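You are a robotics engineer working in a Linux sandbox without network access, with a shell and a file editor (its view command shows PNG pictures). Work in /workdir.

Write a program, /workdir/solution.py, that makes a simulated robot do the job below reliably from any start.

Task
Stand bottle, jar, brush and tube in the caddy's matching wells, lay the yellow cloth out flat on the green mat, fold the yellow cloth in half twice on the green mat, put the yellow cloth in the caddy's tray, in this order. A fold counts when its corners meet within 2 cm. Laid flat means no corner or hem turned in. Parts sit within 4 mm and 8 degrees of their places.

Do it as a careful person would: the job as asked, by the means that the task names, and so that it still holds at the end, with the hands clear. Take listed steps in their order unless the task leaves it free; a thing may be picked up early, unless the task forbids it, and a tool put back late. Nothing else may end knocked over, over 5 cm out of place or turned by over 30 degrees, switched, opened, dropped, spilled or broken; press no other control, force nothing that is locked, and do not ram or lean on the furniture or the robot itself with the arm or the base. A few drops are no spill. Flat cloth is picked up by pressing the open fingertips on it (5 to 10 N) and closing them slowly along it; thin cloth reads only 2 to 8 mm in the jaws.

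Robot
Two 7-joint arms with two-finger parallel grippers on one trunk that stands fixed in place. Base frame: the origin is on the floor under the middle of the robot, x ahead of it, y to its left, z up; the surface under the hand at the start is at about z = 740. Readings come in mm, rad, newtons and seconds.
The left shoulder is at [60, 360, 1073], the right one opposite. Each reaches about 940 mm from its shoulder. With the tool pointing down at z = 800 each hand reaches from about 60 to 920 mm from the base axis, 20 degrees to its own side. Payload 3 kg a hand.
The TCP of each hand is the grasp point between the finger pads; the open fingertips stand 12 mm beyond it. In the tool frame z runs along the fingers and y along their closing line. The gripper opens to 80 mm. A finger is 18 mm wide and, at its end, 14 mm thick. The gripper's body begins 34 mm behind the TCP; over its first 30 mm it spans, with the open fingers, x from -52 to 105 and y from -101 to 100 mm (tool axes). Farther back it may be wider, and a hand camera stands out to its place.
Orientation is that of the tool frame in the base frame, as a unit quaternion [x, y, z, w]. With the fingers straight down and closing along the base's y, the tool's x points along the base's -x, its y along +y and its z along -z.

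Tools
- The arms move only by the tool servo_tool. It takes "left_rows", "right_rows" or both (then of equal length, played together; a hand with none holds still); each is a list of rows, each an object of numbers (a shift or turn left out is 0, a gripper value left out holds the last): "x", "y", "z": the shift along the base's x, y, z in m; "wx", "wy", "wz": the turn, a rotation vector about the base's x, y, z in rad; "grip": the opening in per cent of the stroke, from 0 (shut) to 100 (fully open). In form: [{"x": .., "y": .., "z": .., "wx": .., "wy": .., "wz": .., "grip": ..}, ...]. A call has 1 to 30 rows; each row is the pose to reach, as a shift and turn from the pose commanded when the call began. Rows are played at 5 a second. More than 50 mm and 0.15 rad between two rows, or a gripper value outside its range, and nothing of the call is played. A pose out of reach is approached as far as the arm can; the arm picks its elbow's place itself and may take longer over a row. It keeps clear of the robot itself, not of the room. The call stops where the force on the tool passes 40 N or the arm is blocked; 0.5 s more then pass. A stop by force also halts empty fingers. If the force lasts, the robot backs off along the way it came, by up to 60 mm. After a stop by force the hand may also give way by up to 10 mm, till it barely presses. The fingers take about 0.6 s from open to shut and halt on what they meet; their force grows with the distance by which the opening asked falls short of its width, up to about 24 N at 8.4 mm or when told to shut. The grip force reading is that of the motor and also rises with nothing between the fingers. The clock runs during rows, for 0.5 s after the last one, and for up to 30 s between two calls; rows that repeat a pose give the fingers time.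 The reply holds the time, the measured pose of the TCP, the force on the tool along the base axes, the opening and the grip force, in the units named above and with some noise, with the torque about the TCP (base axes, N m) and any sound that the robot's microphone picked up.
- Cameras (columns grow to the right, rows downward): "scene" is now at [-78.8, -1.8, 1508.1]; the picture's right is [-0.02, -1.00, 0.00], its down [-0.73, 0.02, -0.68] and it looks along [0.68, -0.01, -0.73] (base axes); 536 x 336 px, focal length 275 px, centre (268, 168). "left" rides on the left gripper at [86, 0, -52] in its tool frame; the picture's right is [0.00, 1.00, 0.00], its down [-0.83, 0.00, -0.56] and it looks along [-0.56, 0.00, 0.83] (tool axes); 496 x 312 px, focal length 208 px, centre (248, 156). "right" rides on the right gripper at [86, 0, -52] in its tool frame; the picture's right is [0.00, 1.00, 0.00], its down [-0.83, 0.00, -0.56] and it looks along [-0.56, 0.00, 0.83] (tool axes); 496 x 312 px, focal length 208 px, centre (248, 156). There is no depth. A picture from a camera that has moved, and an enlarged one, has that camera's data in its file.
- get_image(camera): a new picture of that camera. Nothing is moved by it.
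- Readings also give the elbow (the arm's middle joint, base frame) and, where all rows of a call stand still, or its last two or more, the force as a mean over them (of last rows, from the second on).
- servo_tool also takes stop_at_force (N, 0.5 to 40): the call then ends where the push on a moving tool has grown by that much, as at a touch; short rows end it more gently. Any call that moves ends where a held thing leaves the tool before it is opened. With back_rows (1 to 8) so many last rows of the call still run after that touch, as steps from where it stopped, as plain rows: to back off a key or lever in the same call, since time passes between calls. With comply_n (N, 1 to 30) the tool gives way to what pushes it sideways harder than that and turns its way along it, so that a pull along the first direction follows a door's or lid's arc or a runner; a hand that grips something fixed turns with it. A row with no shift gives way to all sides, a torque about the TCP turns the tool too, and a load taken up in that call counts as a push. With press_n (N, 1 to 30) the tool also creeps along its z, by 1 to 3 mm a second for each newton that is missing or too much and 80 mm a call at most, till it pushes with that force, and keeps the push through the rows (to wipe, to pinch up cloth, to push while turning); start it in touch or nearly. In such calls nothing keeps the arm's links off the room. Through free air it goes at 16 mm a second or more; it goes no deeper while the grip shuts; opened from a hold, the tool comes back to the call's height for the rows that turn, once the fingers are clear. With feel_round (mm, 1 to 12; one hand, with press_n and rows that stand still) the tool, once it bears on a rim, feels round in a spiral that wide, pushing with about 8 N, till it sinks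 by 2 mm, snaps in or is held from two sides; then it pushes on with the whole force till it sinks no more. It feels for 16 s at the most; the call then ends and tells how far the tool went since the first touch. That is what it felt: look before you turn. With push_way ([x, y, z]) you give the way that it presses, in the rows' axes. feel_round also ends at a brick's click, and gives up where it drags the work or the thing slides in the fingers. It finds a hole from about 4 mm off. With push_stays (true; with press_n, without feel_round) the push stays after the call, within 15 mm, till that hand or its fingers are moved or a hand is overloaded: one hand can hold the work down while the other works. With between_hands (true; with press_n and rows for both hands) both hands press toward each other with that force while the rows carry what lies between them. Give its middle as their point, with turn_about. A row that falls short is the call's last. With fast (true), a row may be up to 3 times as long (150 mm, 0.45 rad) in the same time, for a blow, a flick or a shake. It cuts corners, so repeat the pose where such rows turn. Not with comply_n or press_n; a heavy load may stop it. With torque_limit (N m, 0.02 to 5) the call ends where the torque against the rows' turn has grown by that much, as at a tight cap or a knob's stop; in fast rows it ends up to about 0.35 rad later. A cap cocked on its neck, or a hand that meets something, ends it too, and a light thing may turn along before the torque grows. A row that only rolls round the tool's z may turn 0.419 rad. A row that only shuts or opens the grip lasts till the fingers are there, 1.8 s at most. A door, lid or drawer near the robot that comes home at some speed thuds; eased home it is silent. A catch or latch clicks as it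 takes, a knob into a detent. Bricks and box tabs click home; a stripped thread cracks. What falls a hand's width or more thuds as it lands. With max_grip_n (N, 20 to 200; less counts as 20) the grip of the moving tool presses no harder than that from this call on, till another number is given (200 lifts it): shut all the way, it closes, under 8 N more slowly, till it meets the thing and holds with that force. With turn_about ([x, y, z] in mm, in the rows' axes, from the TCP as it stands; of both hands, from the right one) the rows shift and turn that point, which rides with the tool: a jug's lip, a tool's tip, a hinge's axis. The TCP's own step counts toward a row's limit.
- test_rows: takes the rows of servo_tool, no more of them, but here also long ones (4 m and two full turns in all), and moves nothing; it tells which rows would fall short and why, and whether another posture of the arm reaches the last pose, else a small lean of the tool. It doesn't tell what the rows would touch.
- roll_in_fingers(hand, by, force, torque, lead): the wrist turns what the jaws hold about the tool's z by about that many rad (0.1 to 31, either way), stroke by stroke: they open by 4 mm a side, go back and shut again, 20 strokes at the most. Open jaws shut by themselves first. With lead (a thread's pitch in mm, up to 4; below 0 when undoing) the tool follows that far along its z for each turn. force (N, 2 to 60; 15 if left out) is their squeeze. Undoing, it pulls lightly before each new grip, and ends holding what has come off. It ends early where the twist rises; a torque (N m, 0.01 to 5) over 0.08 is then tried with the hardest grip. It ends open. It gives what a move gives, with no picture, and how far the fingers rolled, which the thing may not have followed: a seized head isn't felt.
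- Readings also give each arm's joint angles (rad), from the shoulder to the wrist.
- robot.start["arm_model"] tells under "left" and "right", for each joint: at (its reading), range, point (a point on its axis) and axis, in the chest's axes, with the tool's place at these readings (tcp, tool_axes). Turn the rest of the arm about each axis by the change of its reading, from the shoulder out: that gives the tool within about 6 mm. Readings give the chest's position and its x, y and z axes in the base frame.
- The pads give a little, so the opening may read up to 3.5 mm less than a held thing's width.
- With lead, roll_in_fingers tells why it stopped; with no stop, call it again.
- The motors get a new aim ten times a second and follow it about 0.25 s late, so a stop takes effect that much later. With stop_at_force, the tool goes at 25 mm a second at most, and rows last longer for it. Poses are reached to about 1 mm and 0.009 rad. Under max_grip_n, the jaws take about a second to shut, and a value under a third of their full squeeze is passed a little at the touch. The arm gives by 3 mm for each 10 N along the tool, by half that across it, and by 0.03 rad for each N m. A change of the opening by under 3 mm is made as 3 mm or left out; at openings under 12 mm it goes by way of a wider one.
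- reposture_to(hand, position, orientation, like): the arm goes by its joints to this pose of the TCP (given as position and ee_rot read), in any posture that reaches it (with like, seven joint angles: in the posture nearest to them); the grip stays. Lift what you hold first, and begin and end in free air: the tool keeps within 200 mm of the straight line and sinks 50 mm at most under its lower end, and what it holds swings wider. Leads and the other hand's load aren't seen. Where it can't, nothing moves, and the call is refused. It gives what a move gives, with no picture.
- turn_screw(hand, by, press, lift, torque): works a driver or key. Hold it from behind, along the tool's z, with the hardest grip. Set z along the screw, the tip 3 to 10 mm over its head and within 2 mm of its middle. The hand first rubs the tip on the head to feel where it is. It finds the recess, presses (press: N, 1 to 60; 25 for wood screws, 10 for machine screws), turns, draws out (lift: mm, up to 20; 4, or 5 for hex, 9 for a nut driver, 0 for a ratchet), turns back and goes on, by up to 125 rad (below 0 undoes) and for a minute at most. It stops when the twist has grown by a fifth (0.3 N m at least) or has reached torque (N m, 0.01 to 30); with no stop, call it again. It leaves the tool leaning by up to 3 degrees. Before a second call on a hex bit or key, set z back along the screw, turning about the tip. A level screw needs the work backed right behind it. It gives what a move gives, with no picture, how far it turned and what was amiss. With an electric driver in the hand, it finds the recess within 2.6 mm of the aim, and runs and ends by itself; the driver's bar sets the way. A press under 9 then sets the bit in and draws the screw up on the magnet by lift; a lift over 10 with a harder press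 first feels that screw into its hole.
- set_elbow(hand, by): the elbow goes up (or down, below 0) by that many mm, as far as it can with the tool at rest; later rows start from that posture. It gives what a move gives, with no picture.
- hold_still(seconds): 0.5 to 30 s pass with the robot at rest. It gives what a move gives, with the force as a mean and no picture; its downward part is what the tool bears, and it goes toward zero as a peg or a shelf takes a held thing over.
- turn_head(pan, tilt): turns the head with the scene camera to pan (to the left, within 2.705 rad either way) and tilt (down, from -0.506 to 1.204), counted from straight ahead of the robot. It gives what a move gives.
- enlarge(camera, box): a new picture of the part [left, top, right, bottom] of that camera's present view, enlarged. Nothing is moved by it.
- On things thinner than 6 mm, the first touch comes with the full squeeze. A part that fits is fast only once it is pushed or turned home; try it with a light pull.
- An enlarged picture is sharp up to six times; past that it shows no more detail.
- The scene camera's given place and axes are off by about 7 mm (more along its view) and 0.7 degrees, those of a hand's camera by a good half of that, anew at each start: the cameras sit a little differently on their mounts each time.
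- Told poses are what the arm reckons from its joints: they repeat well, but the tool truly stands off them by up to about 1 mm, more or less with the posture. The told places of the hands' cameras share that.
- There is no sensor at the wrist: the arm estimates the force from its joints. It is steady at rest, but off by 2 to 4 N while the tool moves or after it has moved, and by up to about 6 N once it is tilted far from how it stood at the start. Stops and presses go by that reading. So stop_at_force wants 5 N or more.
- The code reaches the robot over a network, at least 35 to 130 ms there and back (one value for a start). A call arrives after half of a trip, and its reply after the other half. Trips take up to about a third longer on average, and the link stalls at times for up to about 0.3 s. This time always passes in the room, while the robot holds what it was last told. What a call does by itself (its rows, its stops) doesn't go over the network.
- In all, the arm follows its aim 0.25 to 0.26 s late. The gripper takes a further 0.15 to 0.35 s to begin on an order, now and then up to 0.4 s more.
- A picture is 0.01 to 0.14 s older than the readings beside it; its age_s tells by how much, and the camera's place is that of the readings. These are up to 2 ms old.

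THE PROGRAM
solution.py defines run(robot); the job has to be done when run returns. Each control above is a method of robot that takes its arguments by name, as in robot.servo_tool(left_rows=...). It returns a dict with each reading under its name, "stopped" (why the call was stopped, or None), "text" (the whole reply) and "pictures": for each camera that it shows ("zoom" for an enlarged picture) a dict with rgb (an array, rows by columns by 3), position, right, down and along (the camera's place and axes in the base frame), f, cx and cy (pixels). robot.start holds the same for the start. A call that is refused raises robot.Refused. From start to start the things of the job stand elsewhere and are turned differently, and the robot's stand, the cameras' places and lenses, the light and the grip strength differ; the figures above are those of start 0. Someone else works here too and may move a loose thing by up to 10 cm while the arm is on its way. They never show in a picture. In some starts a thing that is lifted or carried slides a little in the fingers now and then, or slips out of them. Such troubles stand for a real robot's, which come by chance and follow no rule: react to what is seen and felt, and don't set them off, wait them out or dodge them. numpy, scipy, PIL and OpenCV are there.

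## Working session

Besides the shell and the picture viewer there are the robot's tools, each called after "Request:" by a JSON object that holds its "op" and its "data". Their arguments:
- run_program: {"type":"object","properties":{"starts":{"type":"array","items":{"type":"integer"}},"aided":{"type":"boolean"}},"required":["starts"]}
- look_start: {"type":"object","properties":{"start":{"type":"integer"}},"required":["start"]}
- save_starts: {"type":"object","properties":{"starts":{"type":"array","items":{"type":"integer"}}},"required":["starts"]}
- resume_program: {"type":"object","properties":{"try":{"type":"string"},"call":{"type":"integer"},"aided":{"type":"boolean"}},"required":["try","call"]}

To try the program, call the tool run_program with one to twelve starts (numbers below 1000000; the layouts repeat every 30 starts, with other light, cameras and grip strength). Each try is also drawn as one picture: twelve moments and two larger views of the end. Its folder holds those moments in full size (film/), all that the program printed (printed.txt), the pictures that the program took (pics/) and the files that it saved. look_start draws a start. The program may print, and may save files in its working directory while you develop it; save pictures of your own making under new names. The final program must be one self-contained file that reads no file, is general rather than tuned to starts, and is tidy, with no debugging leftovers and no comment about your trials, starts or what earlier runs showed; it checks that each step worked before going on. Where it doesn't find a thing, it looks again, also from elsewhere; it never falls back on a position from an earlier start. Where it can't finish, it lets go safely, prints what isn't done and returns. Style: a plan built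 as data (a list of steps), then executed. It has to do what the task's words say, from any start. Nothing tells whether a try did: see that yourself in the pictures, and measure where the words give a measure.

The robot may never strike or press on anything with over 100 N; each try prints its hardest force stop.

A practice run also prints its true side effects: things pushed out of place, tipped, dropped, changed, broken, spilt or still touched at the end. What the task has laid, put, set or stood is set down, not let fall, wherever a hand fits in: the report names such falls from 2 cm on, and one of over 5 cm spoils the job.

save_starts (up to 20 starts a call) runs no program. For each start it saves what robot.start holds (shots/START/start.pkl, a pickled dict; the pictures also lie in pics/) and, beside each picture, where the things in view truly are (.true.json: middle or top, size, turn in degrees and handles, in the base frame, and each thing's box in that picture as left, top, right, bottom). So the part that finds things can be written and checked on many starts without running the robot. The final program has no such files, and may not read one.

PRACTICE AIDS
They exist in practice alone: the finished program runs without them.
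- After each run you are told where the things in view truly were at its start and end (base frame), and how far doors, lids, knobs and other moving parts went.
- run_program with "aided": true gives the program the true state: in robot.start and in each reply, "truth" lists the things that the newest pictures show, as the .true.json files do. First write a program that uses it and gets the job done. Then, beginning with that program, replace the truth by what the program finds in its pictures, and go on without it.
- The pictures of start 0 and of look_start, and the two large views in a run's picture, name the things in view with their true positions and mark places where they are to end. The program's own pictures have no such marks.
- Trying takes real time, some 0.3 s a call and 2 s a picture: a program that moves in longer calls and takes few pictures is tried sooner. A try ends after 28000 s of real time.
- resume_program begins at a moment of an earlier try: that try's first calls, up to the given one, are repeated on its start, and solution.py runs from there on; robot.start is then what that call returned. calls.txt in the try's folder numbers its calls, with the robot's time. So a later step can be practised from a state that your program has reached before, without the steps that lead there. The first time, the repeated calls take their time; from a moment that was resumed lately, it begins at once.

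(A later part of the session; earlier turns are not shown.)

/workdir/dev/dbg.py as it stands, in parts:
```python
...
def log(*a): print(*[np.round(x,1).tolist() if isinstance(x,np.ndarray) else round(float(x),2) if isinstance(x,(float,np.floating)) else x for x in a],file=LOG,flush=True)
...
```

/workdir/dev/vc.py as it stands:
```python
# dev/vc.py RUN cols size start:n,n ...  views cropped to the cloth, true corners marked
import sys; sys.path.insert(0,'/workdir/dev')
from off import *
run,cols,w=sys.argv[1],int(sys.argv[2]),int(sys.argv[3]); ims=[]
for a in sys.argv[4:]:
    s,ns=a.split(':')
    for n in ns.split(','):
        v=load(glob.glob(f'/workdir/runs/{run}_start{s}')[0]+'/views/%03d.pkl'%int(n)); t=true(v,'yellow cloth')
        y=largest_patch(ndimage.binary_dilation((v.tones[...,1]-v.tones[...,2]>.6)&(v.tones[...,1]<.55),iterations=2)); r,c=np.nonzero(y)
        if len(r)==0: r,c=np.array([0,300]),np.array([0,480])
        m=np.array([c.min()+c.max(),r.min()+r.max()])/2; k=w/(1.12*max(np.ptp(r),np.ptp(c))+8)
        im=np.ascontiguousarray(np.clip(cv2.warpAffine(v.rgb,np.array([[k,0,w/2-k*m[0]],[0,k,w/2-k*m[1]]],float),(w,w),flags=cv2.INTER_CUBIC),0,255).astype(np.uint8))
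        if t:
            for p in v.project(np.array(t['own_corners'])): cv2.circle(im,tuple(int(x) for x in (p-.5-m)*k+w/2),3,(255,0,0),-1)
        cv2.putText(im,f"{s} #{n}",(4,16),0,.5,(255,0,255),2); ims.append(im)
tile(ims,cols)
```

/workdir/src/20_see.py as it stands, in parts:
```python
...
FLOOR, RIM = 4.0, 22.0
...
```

View /workdir/tmp/s.png

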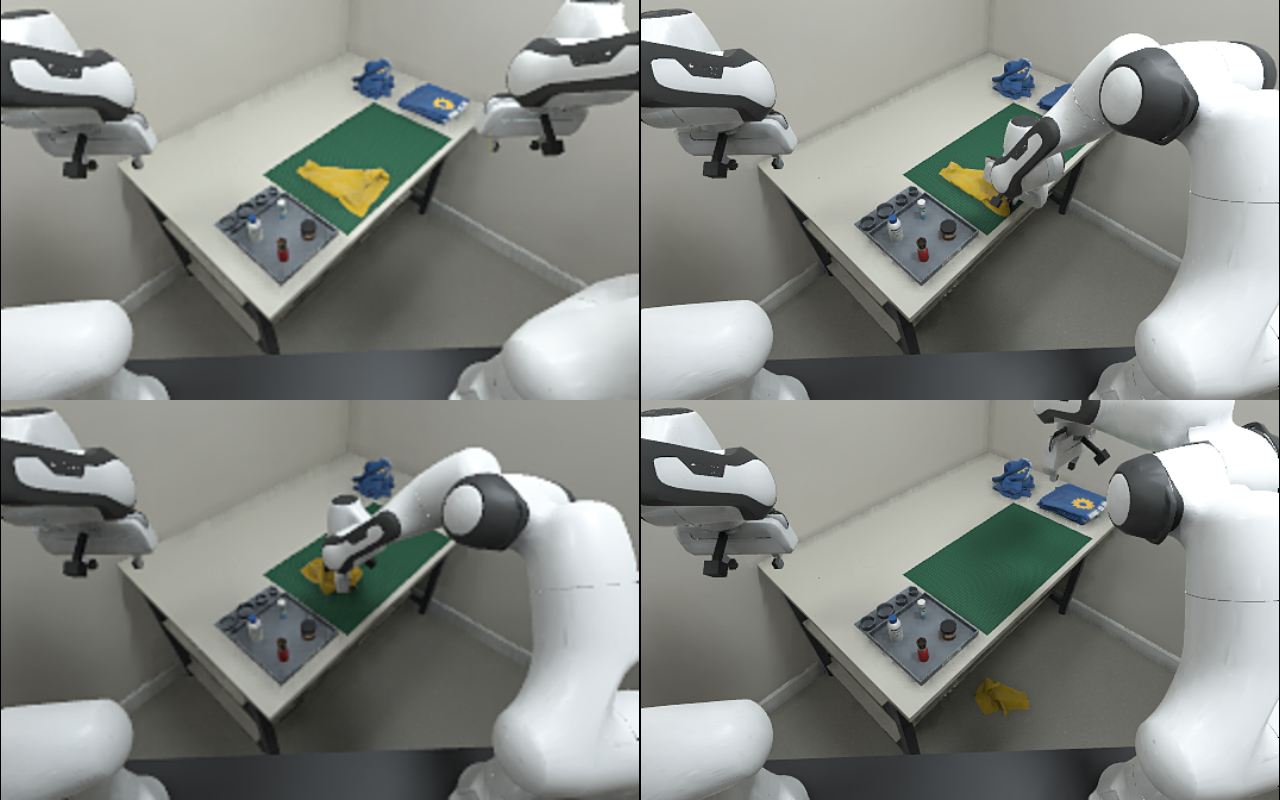

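```bash
cd /workdir
cat dev/tucks.py; python dev/tucks.py 031 038 039 | tail -60 | cut -c1-200
```

```text
# per material corner: offset from the fitted square, across actions
import sys,re,glob,ast,numpy as np
for run in sys.argv[1:]:
  for d in sorted(glob.glob(f'/workdir/runs/{run}_*')):
    o=[];tc=None;act=''
    for l in open(d+'/log.txt'):
        if l.startswith('ACT') and l.split()[1] in('side','near','turn','spread'): act+=l.split()[1][:2].upper()
        elif 'TRUE survey' in l: tc=np.array(ast.literal_eval(re.search(r'\[\[.*\]\]',l)[0]))
        elif l.startswith(' shape [') and act and tc is not None:
            q=np.array(ast.literal_eval(re.search(r'\[\[.*?\]\]',l)[0])); a=int(re.search(r'area (\d+)',l)[1]) if 'area' in l else 0
            if a>700 and len(set(np.linalg.norm(tc[:,None,:2]-q[None],axis=2).argmin(1)))==4:
                D=np.linalg.norm(tc[:,None,:2]-q[None],axis=2)
                o.append(act+':'+','.join(('%d%s'%(D[i].min(),'abcd'[D[i].argmin()]) if D[i].min()>17 else '.') for i in range(4)))
            else: o.append(act)
            act=''
        elif l.startswith('DONE') and 'flat' in l: o.append('FLAT')
    print(d.split('/')[-1],' '.join(o))
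031_start0 SP SP NE:.,.,.,61c SI:.,.,.,35d TU NE:.,.,.,70c SI:.,.,.,. FLAT SPNE
031_start1 SP SP NE:38b,.,.,90c SI:.,.,.,43d SI:42d,.,.,41a TU NE:104c,25b,.,30d NE TU SPNE:67b,.,35d,40c
031_start13 SPNE:18d,.,.,26c SI:.,.,.,49d TU NE:.,.,.,38c SI:.,.,.,29d SI:.,.,.,19a TU NE SI:.,.,.,. FLAT
031_start17 SP NE:36d,.,.,. NE:.,.,.,32c SI:.,.,.,. FLAT SPNE:.,.,.,36c SI:.,.,.,45d SI:.,.,.,50a
031_start2 SPNE:.,.,.,. FLAT
031_start24 SPNE:57d,.,.,. NE:38d,24a,.,. TU NE:60c,.,.,. SI:43d,.,.,. TU NE:.,.,.,. SI:49d,.,.,66c TU NE:76c,.,.,24b SI:57d,.,.,17c
031_start3 SPNE NE:.,.,22b,76a TU NE:.,.,.,46d SI:.,.,.,38a SI:.,.,.,40b TU SPNE SI:.,.,.,30d
031_start4 SPNE:.,.,.,. FLAT SP
031_start5 SPSP SPNE:.,.,.,. FLAT SPNE:.,.,.,. FLAT
031_start7 SP NE:.,.,.,26c SI:.,.,.,. FLAT
031_start8 SP NE:.,20a,.,. SI:.,17b,.,. FLAT SP SPNE:.,.,27d,21c NE:.,.,.,26c SI:.,.,.,48d TU
031_start9 SPNE:.,.,.,. FLAT SP SPSP NE:.,.,56c,.
038_start0 SPNE:38d,26a,.,. SI:28a,42b,.,. SI:21b,34c,.,. SI SP SPNE:50d,43c,.,20a SI:.,45d,.,. NE NE SI:38b,74a,.,. TU SPNE:.,42c,.,. SI:.,41d,.,. NE:.,38d,.,. NE:.,40d,.,. NE:.,39d,.,.
038_start1 SPNE:.,19a,20b,. SI:.,.,.,. SI:.,.,.,. FLAT SP SP SPNE:48d,28c,.,33a TU SP NE SI:.,36d,.,. NE:.,.,.,. NE:.,.,.,. NE:.,.,.,. NE:.,.,.,. TU
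038_start13 SP NE:.,.,.,. SI:.,17b,.,. SI:.,22c,.,. SI:.,24d,.,. FLAT SP NE:.,.,.,. SI:.,19d,.,. NE:.,18d,.,. NE:.,24d,39c,. NE:.,24d,35c,. NE:.,20d,.,. TU NE:19d,40c,.,. NE:26d,40c,.,30a NE:29d,43c,.
038_start17 SPNE:.,.,.,. FLAT SPNE:.,.,.,. FLAT SP SP NE SI SI:.,39c,.,. NE:.,41c,.,. SI NE:.,43d,.,. TU NE SI:.,44d,71c,27b NE:.,46d,73c,33b TU SP
038_start2 SP SP NE:.,.,50c,. SI:.,.,.,54c SI:.,.,24a,37d SI:.,.,.,. SI:.,18c,.,. SI TUNE:37d,.,22b,. NE:45d,.,.,34a TU NE:103c,27b,.,30d SI:.,.,.,21a TU TU SPNE:21a,.,.,35d
038_start24 SPNE:65d,21a,.,43c NE:81d,.,.,. NE:91d,.,.,. SI NE NE SPSP NE:.,.,.,. SI:.,.,.,35c SI:.,27b,55c,41d NE:.,24b,46c,39d NE:.,27b,36c,38d NE:.,20b,43c,37d TU NE:28d,60a,18b,55c SI NE:26a,.,19c
038_start3 SPNE:.,.,.,. FLAT SP SP SPNE:.,52a,28d,. TU NE:.,59d,77c,19b NE:.,67d,86c,. NE:.,72d,85c,21b NE:.,57d,80c,22b TU SP
038_start4 SP SP SP SP SP SP NE SI:43d,.,.,. NE:37d,.,.,. NE:63d,.,.,. NE:87d,.,.,. NE:43d,.,.,. TU NE:47c,.,.,33b SI:45d,.,.,. NE:34d,20a,.,. NE NE:39d,27a,.,. NE:55d,.,.,. TU NE:41c,18d,.,24b
038_start5 SPNE:48d,19a,.,. TU NE:.,.,.,. FLAT SP SP NE:.,.,23d,27a NE:.,.,22d,28a NE:.,.,34d,22a NE:.,.,29d,. SI:.,18d,.,. NE:.,.,.,. TU NE SP SP
038_start7 SP NE:.,.,.,. FLAT SP NE:.,35c,.,. SI:.,.,.,. FLAT SP SP NE SI:.,67a,.,30c TU NE
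038_start8 SPNE:55d,17a,.,. NE:81d,.,.,. NE:66d,20a,.,. NE:71d,22a,.,. SI NE TUNE SI NE NE NE SP SPSP SP
038_start9 SPNE:.,.,.,. FLAT SP NE:.,29c,.,. SI:.,.,.,. FLAT SP SPSPNE:.,23a,.,26c SI:.,21a,.,24c SI:.,22a,.,23c SI:.,22a,.,26c SI:.,21a,.,26c SI:.,21a,.,26c TU SP
039_start0 SP
039_start1 SP SP SP
039_start13 SPNE:.,.,31b,82c SI
039_start17 SPNE:36d,30a,.,. SI:.,.,24d,.
039_start2 SPSP SP
039_start24 SP SP NE:.,21d,20c,40b SI:.,.,.,.
039_start3 SPNE:.,.,.,. SI:.,.,.,.
039_start4 SP NE:.,.,.,. SI:41a,.,.,.
039_start5 SP SP SP
039_start7 SP SP NE:.,21d,.,.
039_start8 SPNE:.,.,.,. SI:.,.,.,.
039_start9 SPNESI:.,.,.,72d
```

```bash
cd /workdir && sed -n '/^class Bench/,$p' src/20_see.py src/30_items.py | sed -n '1,150p' | grep -n "def " ; grep -n "^class \|^def " src/20_see.py src/30_items.py; cat dev/off.py
```

```text
4:    def __init__(self, robot):
10:    def park(self, *hands):
21:    def _is_parked(self, hand):
24:    def _withdraw(self, hands):
34:    def travel(self, targets, openings=None):
47:    def from_rims(self, points):
52:    def ground(self, points):
56:    def is_over_mat(self, points, margin=0.0):
59:    def others(self, item=None):
62:    def room(self, points, item=None):
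67:    def look_round(self):
88:    def _calibrate(self, hand, point, yaw):
97:    def survey_mat(self):
102:    def views_of(self, place, height):
111:    def survey_caddy(self):
130:    def _sight(self, item, views, near, half):
145:    def __init__(self, bench):
150:    def is_stowed(self, item):
src/20_see.py:23:class Item:
src/20_see.py:59:def circle(centre, radius):
src/20_see.py:64:class Body:
src/20_see.py:109:def best_cell(score):
src/20_see.py:115:def find_mat(view):
src/20_see.py:127:def spot_caddy(view, near):
src/20_see.py:134:def rim_lines(view, grid):
src/20_see.py:142:def caddy_rims():
src/20_see.py:148:def turned(points, angle):
src/20_see.py:152:def line_strength(lines, grid, points):
src/20_see.py:157:def climb(score, start, steps):
src/20_see.py:164:def find_caddy(view, near):
src/20_see.py:186:def find_well(view, item, caddy, bodies):
src/20_see.py:204:class Finder:
src/30_items.py:6:def hand_points(p, opening):
src/30_items.py:16:def clearance(points, bodies):
src/30_items.py:20:def arm_balls(hand, p):
src/30_items.py:28:def gap_between(poses):
src/30_items.py:33:def parting(p, other):
src/30_items.py:38:class Bench:
src/30_items.py:179:class Stowing:
# offline helpers: from off import *
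import glob,pickle,os,sys
_src=''.join(open(f).read() for f in sorted(glob.glob('/workdir/src/*.py')))
exec(_src)
np.set_printoptions(precision=1,suppress=True,linewidth=170)
def log(*a): pass
def load(f,white=None):
    p=pickle.load(open(f,'rb')); v=View(p,0,p.get('white',white)); v.hidden=p['hidden'].astype(np.float32); v.truth=p['truth']; v.state=p['state']; v.cam=p['cam']; return v
def true(v,name):
    for t in v.truth or []:
        if name in t['name']: return t
def save(name,im): cv2.imwrite('/workdir/tmp/'+name+'.png',np.clip(im,0,255).astype(np.uint8)[...,::-1] if im.ndim==3 else np.clip(im,0,255).astype(np.uint8))
def tile(ims,cols,name='s',w=None):
    ims=[np.dstack([i]*3) if i.ndim==2 else i for i in ims]
    if w: ims=[cv2.resize(np.float32(i),(w,int(w*i.shape[0]/i.shape[1])),interpolation=cv2.INTER_AREA if w<i.shape[1] else cv2.INTER_CUBIC) for i in ims]
    H=max(i.shape[0] for i in ims); W=max(i.shape[1] for i in ims); out=np.zeros((H*-(-len(ims)//cols),W*cols,3))
    for k,i in enumerate(ims): out[k//cols*H:k//cols*H+i.shape[0],k%cols*W:k%cols*W+i.shape[1]]=i
    save(name,out)
```

```bash
cd /workdir && for s in 1 5 7 0; do echo "== $s"; grep -E "TRUE (hang|curtain|preside|survey)|stretch| pinch" runs/039_start$s/log.txt | head -34 | awk '/pinch/{printf "%s%s ",substr($2,1,1),$(NF-2);next} /stretch/{printf "s%d ",$3;next} /survey/{printf "survey%s\n",$3;next} {printf "%s%s ",$2,$3}'; echo; done; grep -h "TRUE preside" runs/039_start{1,5,7,3,8,13,17}/log.txt | cut -c1-110
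```

```text
== 1
survey#11
p1]] r10.0 p1]] r2.8 p1]] r1.8 hang#15 p13]] l2.4 s272 curtain#19 p1]] r2.4 s208 preside#23 survey#26
p1]] r2.2 hang#28 p114]] l2.8 s251 curtain#32 p1]] r2.4 s237 preside#36 survey#39
p1]] r2.0 hang#41 p1]] l3.2 
== 5
survey#11
p1]] r1.9 hang#13 p5]] l2.8 s279 curtain#17 p1]] r2.0 s250 preside#21 survey#24
p1]] r1.9 hang#26 p71]] l0.0 p71]] l9.8 s343 curtain#32 p1]] r2.6 s247 preside#36 survey#39
p1]] r1.9 hang#41 p1]] l2.8 s347 curtain#45 
== 7
survey#11
p1]] r2.2 hang#13 p1]] l2.7 s266 curtain#17 p2]] r0.0 p24]] r2.2 s246 preside#23 survey#26
p20]] r1.8 hang#28 p116]] l3.5 s335 curtain#32 p2]] r2.2 s216 preside#36 survey#39
p1]] l2.2 r2.0 s238 survey#46
survey#51
p26]] 
== 0
survey#11
p1]] r10.4 p1]] r10.2 p1]] r2.0 hang#15 p14]] l0.0 p14]] l2.2 s250 curtain#21 p1]] r2.2 survey#26
p3]] r1.8 hang#28 p15]] l3.8 s310 curtain#32 p1]] r2.8 s202 preside#36 survey#39
p1]] l0.0 r3.2 p20]] l2.2 
  TRUE preside #23 [[86, -144, 258], [-105, 0, 248], [-61, 8, 32], [102, -163, 70]] 0.13 302.0
  TRUE preside #36 [[92, -205, 142], [52, -118, 220], [-69, -12, 254], [-29, -5, 80]] 0.18 314.0
  TRUE preside #51 [[18, -132, 50], [100, -167, 310], [-110, 8, 290], [-93, 71, 206]] 0.22 310.0
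  TRUE preside #21 [[-98, 4, 284], [-11, -82, 217], [103, -28, 179], [95, -175, 267]] 0.19 313.0
  TRUE preside #36 [[103, -170, 294], [-90, 21, 281], [6, 46, 65], [88, -139, 55]] 0.13 299.0
  TRUE preside #49 [[107, -158, 50], [84, -143, 261], [-81, 8, 273], [-82, -12, 81]] 0.16 297.0
  TRUE preside #23 [[-112, 3, 283], [-81, 1, 315], [36, -76, 74], [95, -190, 300]] 0.18 315.0
  TRUE preside #36 [[95, -170, 290], [-100, -27, 262], [-103, 5, 90], [102, -103, 40]] 0.17 305.0
  TRUE preside #21 [[-115, -9, 274], [76, -154, 272], [105, -136, 51], [45, -79, 131]] 0.13 303.0
  TRUE preside #21 [[-125, 0, 275], [80, -152, 265], [105, -118, 48], [26, -4, 148]] 0.14 299.0
  TRUE preside #21 [[-92, 9, 289], [92, -169, 280], [92, -145, 44], [-20, -10, 154]] 0.14 303.0
  TRUE preside #21 [[-117, -7, 306], [93, -161, 265], [117, -136, 47], [-54, -16, 126]] 0.14 310.0
```

```bash
cd /workdir && python dev/vc.py 039 6 250 1:19,23,26,32,36,39 5:17,21,24,32,36,39 7:17,23,26,32,36,39 3:17,21,24 8:17,21,24 13:17,21,24 17:17,21,24 >/dev/null
```

```text
(no output)
```

View /workdir/tmp/s.png

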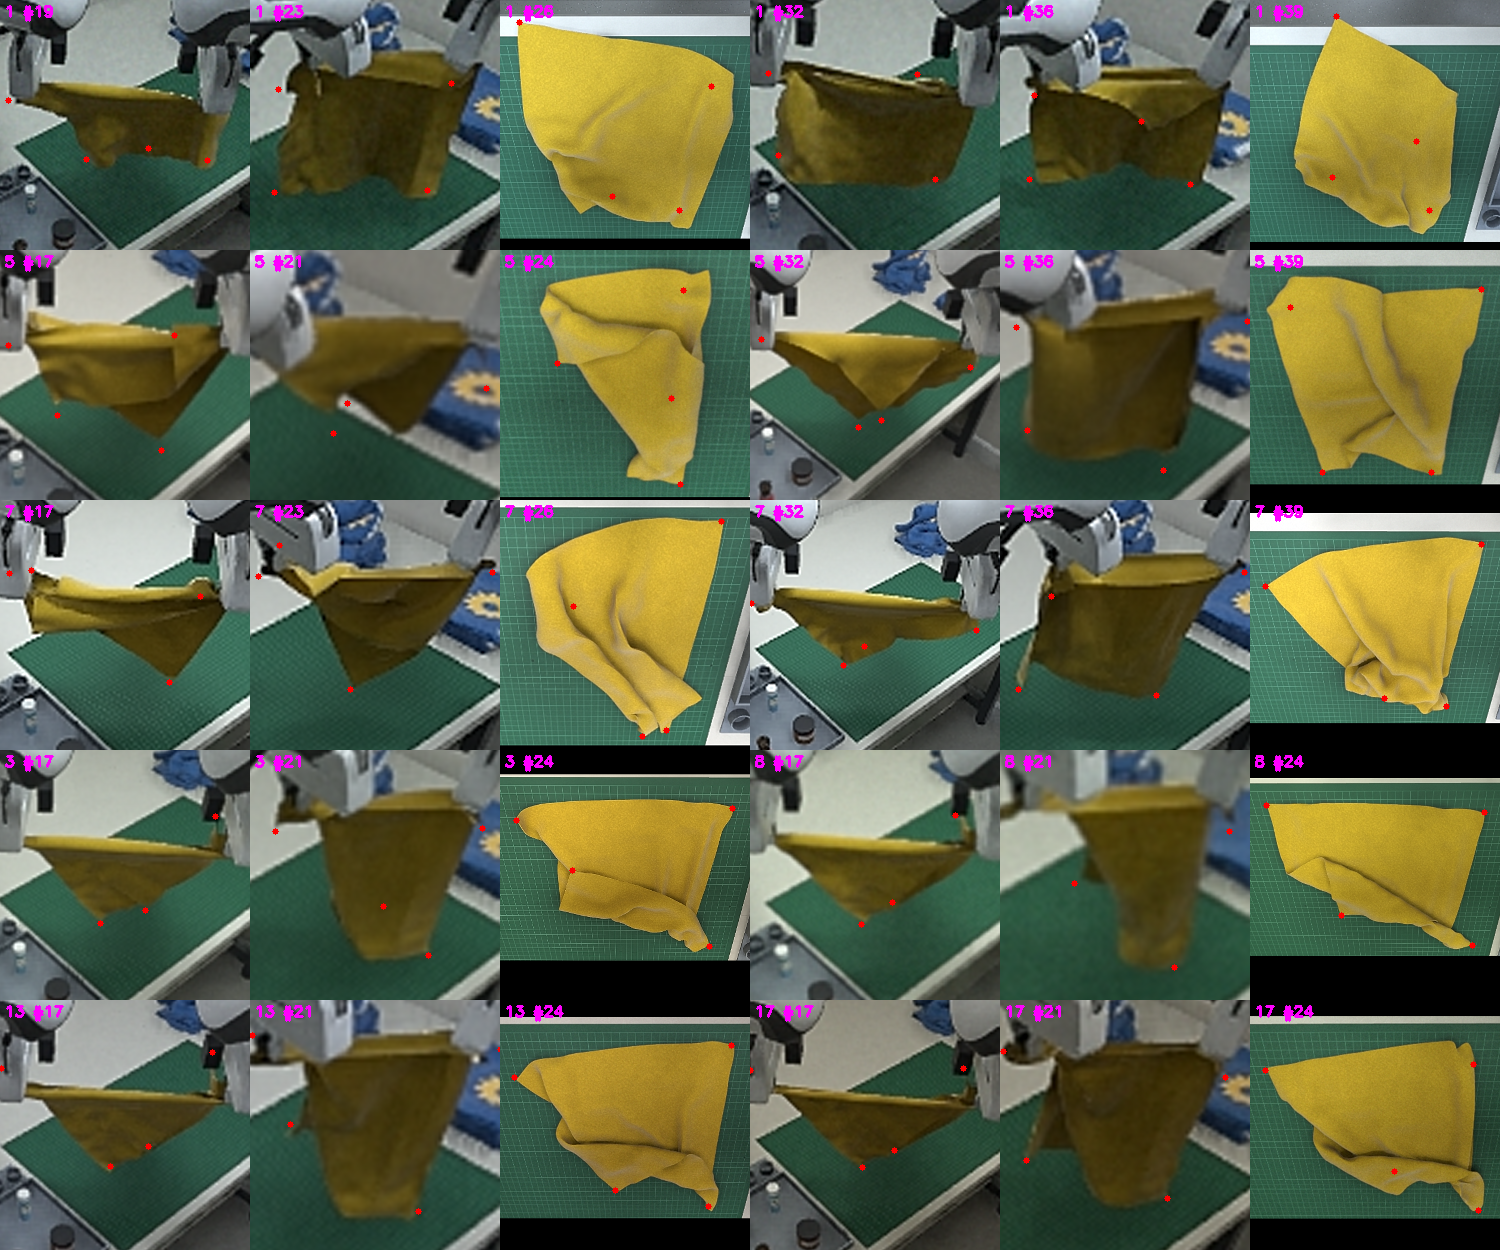

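```bash
cd /workdir && cat > dev/first.py <<'EOF'
import sys,re,glob,ast,numpy as np
for run in sys.argv[1:]:
  for d in sorted(glob.glob(f'/workdir/runs/{run}_*')):
    L=open(d+'/log.txt').read().split('ACT spread')[1].split('\nACT')[0]; o=[]
    for l in L.splitlines():
        w=l.split()
        if l.startswith(' pinch'): o.append(w[1][0]+re.search(r'\[.*\]',l)[0].replace(' ','')+w[-3] if 'H' not in ''.join(o) else w[1][0]+w[-3])
        elif 'TRUE hang' in l: o.append('H'+str(sorted(np.array(ast.literal_eval(re.search(r'\[\[.*\]\]',l)[0]))[:,2].tolist())).replace(' ',''))
        elif l.startswith(' stretch'): o.append('s%.0f'%float(w[2]))
        elif l.startswith(' shape'): o.append('A'+w[-1]); break
    print(d.split('/')[-1],re.sub(r'(\d\d)\.\d(?=[,\]])',r'\1',' '.join(o)))
EOF
python dev/first.py 031 038 039
```

```text
031_start0 r[-49,-63]2.0 H[78,146,240,426] l2.0 s271 A615
031_start1 r[-50,-62]2.4 H[72,147,243,432] l2.4 s299 r0.0 r10.0 s272 A473
031_start13 r[-47,-61]1.9 H[82,145,246,426] l2.4 s316 r0.0 r2.2 s205 A586
031_start17 r[-48,-60]1.8 H[71,147,232,420] l2.4 s337 r2.4 s234 A646
031_start2 r[-46,-63]2.0 H[75,142,243,399] l2.3 s311 r2.0 s217 A516
031_start24 r[-46,-62]2.0 H[77,145,238,422] l3.4 s296 r2.2 s211 A587
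031_start3 r[-48,-61]2.2 H[83,146,243,423] l2.6 s293 r2.9 s203 A412
031_start4 r[-48,-62]2.1 H[77,145,245,424] l2.3 s291 r2.1 s194 A475
031_start5 r[-49,-62]2.0 H[80,147,244,429] l2.0 s318 r2.0 s240 A520
031_start7 r[-49,-61]2.4 H[78,152,250,433] l2.8 s304 r0.0 r2.2 s218 A674
031_start8 r[-49,-61]2.0 H[78,149,244,428] l2.4 s290 r2.0 s202 A462
031_start9 r[-50,-61]2.1 H[74,150,242,433] l3.6 s299 r2.1 s229 A561
038_start0 r[-48,-63]2.0 H[79,144,241,410] l2.8 s293 r2.0 s237 A611
038_start1 r[-50,-62]1.8 H[66,146,234,422] l2.6 s306 r1.8 s226 A519
038_start13 r[-48,-61]1.9 H[75,150,231,424] l3.6 s281 r2.4 s170 A557
038_start17 r[-49,-61]2.1 H[81,144,241,426] l2.4 s313 r2.4 s215 A548
038_start2 r[-47,-64]2.0 H[69,146,228,420] l2.3 s276 r2.0 s235 A398
038_start24 r[-46,-62]2.0 H[76,145,238,419] l4.3 s300 r2.5 s219 A490
038_start3 r[-50,-63]10.9 r[-42,-64]2.2 H[65,153,243,421] l2.6 s347 r1.9 s239 A584
038_start4 r[-48,-62]1.9 H[73,146,234,426] l2.9 s268 r2.1 s251 A360
038_start5 r[-49,-60]2.0 H[79,146,244,427] l2.5 s288 r2.4 s184 A435
038_start7 r[-48,-60]2.0 H[79,144,248,424] l2.9 s311 r2.0 s206 A476
038_start8 r[-50,-62]2.0 H[75,148,246,431] l2.4 s297 r2.0 s191 A490
038_start9 r[-50,-60]8.6 r[-44,-61]2.3 H[75,151,239,415] l2.9 s304 r0.2 r2.3 s218 A591
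039_start0 r[-46,-63]10.4 r[-39,-64]10.2 r[-48,4.4]2.0 H[140,158,251,304] l0.0 l2.2 s250 r2.2 A227
039_start1 r[-51,-62]10.0 r[-46,-63]2.8 r[-54,4.4]1.8 H[135,143,262,307] l2.4 s273 r2.4 s208 A641
039_start13 r[-47,-62]1.9 H[79,145,242,426] l2.4 s309 r1.9 s219 A514
039_start17 r[-47,-60]2.1 H[81,143,240,423] l2.4 s318 r2.1 s221 A505
039_start2 r[-47,-64]2.0 H[73,147,230,423] l2.9 s284 r2.0 s248 A378
039_start24 r[-47,-61]2.0 H[77,147,233,427] l2.5 s258 A541
039_start3 r[-50,-62]1.9 H[78,145,243,427] l2.6 s311 r1.9 s208 A494
039_start4 r[-48,-62]2.1 H[85,140,260,382] l1.9 s296 A586
039_start5 r[-49,-59]1.9 H[73,148,229,421] l2.8 s280 r2.0 s251 A328
039_start7 r[-49,-61]2.2 H[82,150,244,427] l2.7 s266 r0.0 r2.2 s246 A445
039_start8 r[-50,-62]2.0 H[76,147,243,432] l3.1 s310 r1.9 s207 A510
039_start9 r[-48,-61]2.3 H[74,151,241,418] l2.7 s310 r0.0 r0.0 r2.3 s209 A712
```

```bash
cd /workdir && for s in 3 4 7 8 13 17 24; do sed -n '/ACT over/,/ACT iron3/p' runs/039_start$s/log.txt | grep -E "TRUE (drawn|survey)|stretch|STOP.*40|SETB|TEXT" | cut -c1-120; done; sed -n '/^def hand_points/,/^class Stowing/p' src/30_items.py | head -105
```

```text
 stretch 242.2 236.81
  TRUE drawn #40 [[-295, -111, 4], [-260, 56, 18], [11, 67, 29], [0, -134, 1]] 0.76 34.0
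  TRUE survey #42 [[-295, -111, 4], [-268, 82, 14], [3, 53, 21], [-1, -134, 1]] 0.79 28.0
 stretch 213.8 240.77
  TRUE drawn #37 [[-258, 53, 21], [-304, -112, 2], [-11, -156, 1], [-1, 56, 27]] 0.8 28.0
  TRUE survey #39 [[-257, 57, 11], [-303, -111, 2], [-11, -159, 1], [20, 53, 13]] 0.82 21.0
 stretch 349.0 229.67
  TRUE drawn #55 [[-272, 71, 28], [-210, -110, 18], [-19, -151, 1], [-13, 57, 23]] 0.69 31.0
  TRUE survey #57 [[-274, 62, 14], [-210, -110, 18], [-19, -151, 1], [4, 57, 19]] 0.7 28.0
 stretch 252.1 239.08
  TRUE drawn #42 [[-283, -114, 3], [-256, 62, 14], [11, 62, 26], [12, -119, 1]] 0.75 33.0
  TRUE survey #44 [[-285, -114, 3], [-261, 61, 8], [8, 54, 6], [10, -123, 1]] 0.78 28.0
 stretch 267.7 227.62
  TRUE drawn #43 [[-206, -157, 1], [-264, 65, 31], [0, 61, 24], [-9, -100, 3]] 0.68 37.0
  TRUE survey #45 [[-206, -157, 1], [-261, 49, 9], [16, 74, 18], [-9, -100, 4]] 0.69 34.0
 stretch 227.8 211.14
  TRUE drawn #39 [[-220, -132, 6], [-244, 70, 12], [3, 66, 31], [-6, -135, 1]] 0.65 31.0
  TRUE survey #41 [[-220, -132, 6], [-250, 74, 11], [-10, 48, 18], [-7, -136, 1]] 0.67 25.0
 stretch 290.1 204.71
  TRUE drawn #48 [[-251, 65, 35], [-245, -134, 2], [51, -112, 1], [3, 74, 22]] 0.76 35.0
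  TRUE survey #50 [[-247, 50, 24], [-245, -136, 3], [51, -112, 1], [9, 76, 26]] 0.77 31.0
def hand_points(p, opening):
    """Points on the gripper's body, camera and fingers in a pose."""
    bar = [(x, y) for x in np.linspace(-32, 32, 6) for y in np.linspace(-101, 101, 15)]
    stalk = [(x, y) for x in np.linspace(-52, 105, 13) for y in np.linspace(-22, 22, 4)]
    body = [(x, y, z) for x, y in bar + stalk for z in (-34, -49, -64, -85)]
    fingers = [(x, side * (opening / 2 + y), z) for x in (-9, -3, 3, 9) for side in (-1, 1)
               for y, z in (*((y, FINGERTIP) for y in np.linspace(0, 14, 5)), (17, -10), (24, -30))]
    return p[:3] + rotation(p).apply(body), p[:3] + rotation(p).apply(fingers)


def clearance(points, bodies):
    return min((body.distance(points) for body in bodies), default=np.inf)


def arm_balls(hand, p):
    """Balls, as middles and radii, that fill the gripper, the wrist and the forearm's end in a pose."""
    wrist = p[:3] - np.outer([110, 160, 210, 260], rotation(p).apply(UP))
    forearm = wrist[2] - np.outer([88, 170], towards(bearing(hand, p))) + np.outer([0, 40], UP)
    gripper = np.vstack(hand_points(p, STROKE))
    return np.vstack([wrist, forearm, gripper]), np.r_[[58] * 4, [85] * 2, [4] * len(gripper)]


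def gap_between(poses):
    (lefts, left_radii), (rights, right_radii) = (arm_balls(hand, poses[hand]) for hand in HANDS)
    return (np.linalg.norm(lefts[:, None] - rights, axis=2) - left_radii[:, None] - right_radii).min()


def parting(p, other):
    """The shift that gives a hand room from the other one, where that is close."""
    return np.clip(240 - apart(p, other), 0, 60) * unit(level(p[:3] - other[:3], 0))


class Bench:
    """The robot at its table, with what it has last seen there."""

    def __init__(self, robot):
        self.arms = Arms(robot)
        self.cameras = Cameras(self.arms)
        self.mat = self.mat_half = self.caddy = None
        self.bodies = {}

    def park(self, *hands):
        """Takes the open hands aside; one by one where they cannot go together."""
        for group in (hands, *zip(hands), *zip(hands)):
            with suppress(Setback):
                self._withdraw([hand for hand in group if not self._is_parked(hand)])
        for hand in hands:
            if self.arms.height(hand) > 100 and (self.arms.is_twisted(hand) or not self._is_parked(hand)):
                self.arms.reposture(hand, pose(PARKING[hand], 0.0))
        if not all(map(self._is_parked, hands)):
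            raise Setback("an arm cannot be taken aside")

    def _is_parked(self, hand):
        return np.linalg.norm(self.arms.position(hand) - PARKING[hand]) < 20

    def _withdraw(self, hands):
        paths = {}
        for hand in hands:
            start = self.arms.pose(hand)
            parted = shifted(start, parting(start, self.arms.position(OTHER[hand])) + max(TABLE + 70 - start[2], 0) * UP)
            raised = shifted(parted, max(TABLE + 150 - parted[2], 0) * UP)
            paths[hand] = [reaching(hand, parted), reaching(hand, raised), pose(PARKING[hand], 0.0)]
        if paths:
            self.arms.move(paths, opening=dict.fromkeys(paths, STROKE))

    def travel(self, targets, openings=None):
        """Takes empty hands to their poses, over all that stands on the table."""
        paths = {}
        for hand, target in targets.items():
            start, end = self.arms.pose(hand), target.copy()
            if apart(start, end) > 60 or abs(start[5] - end[5]) > 0.5:
                end = shifted(end, parting(end, targets[OTHER[hand]])) if OTHER[hand] in targets else end
                start[2], end[2] = max(start[2], TABLE + OVER_ALL), max(end[2], TABLE + OVER_ALL)
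            else:
                start[2] = max(start[2], min(end[2], TABLE + 60))
            paths[hand] = [start, end, target]
        self.arms.move(paths, opening=openings or dict.fromkeys(targets, STROKE), dwell=1)

    def from_rims(self, points):
        """How far each point is from the tray's walls and the row of wells, as seen from above."""
        outside = (np.abs(self.caddy.local(points) - CADDY_MIDDLE) - CADDY_HALF).max(-1)
        return np.maximum(outside, TRAY_HALF - 3 - np.abs(self.caddy.local(points)).max(-1))

    def ground(self, points):
        """The height of the caddy's floor or of the table under each point."""
        return np.where((np.abs(self.caddy.local(points) - CADDY_MIDDLE) < CADDY_HALF).all(-1), FLOOR, 0.0)

    def is_over_mat(self, points, margin=0.0):
        return bool((np.abs(self.mat.local(points)) < self.mat_half + margin).all())

    def others(self, item=None):
        return [body for body in self.bodies.values() if body.item is not item]

    def room(self, points, item=None):
        """How far the points keep from the caddy's rims and from the items but one."""
        over_rims = np.maximum(self.from_rims(points), points[..., 2] - TABLE - RIM)
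        return min(clearance(points, self.others(item)), over_rims.min())

    def look_round(self):
        """Finds the mat and the caddy, first from the head and then from the hands."""
        self.park(*HANDS)
        for pan in (None, -0.4, 0.4, 0.0):
            if pan is not None:
                self.arms.robot.turn_head(pan=pan, tilt=0.8)
            scene = self.cameras.look("scene")
```

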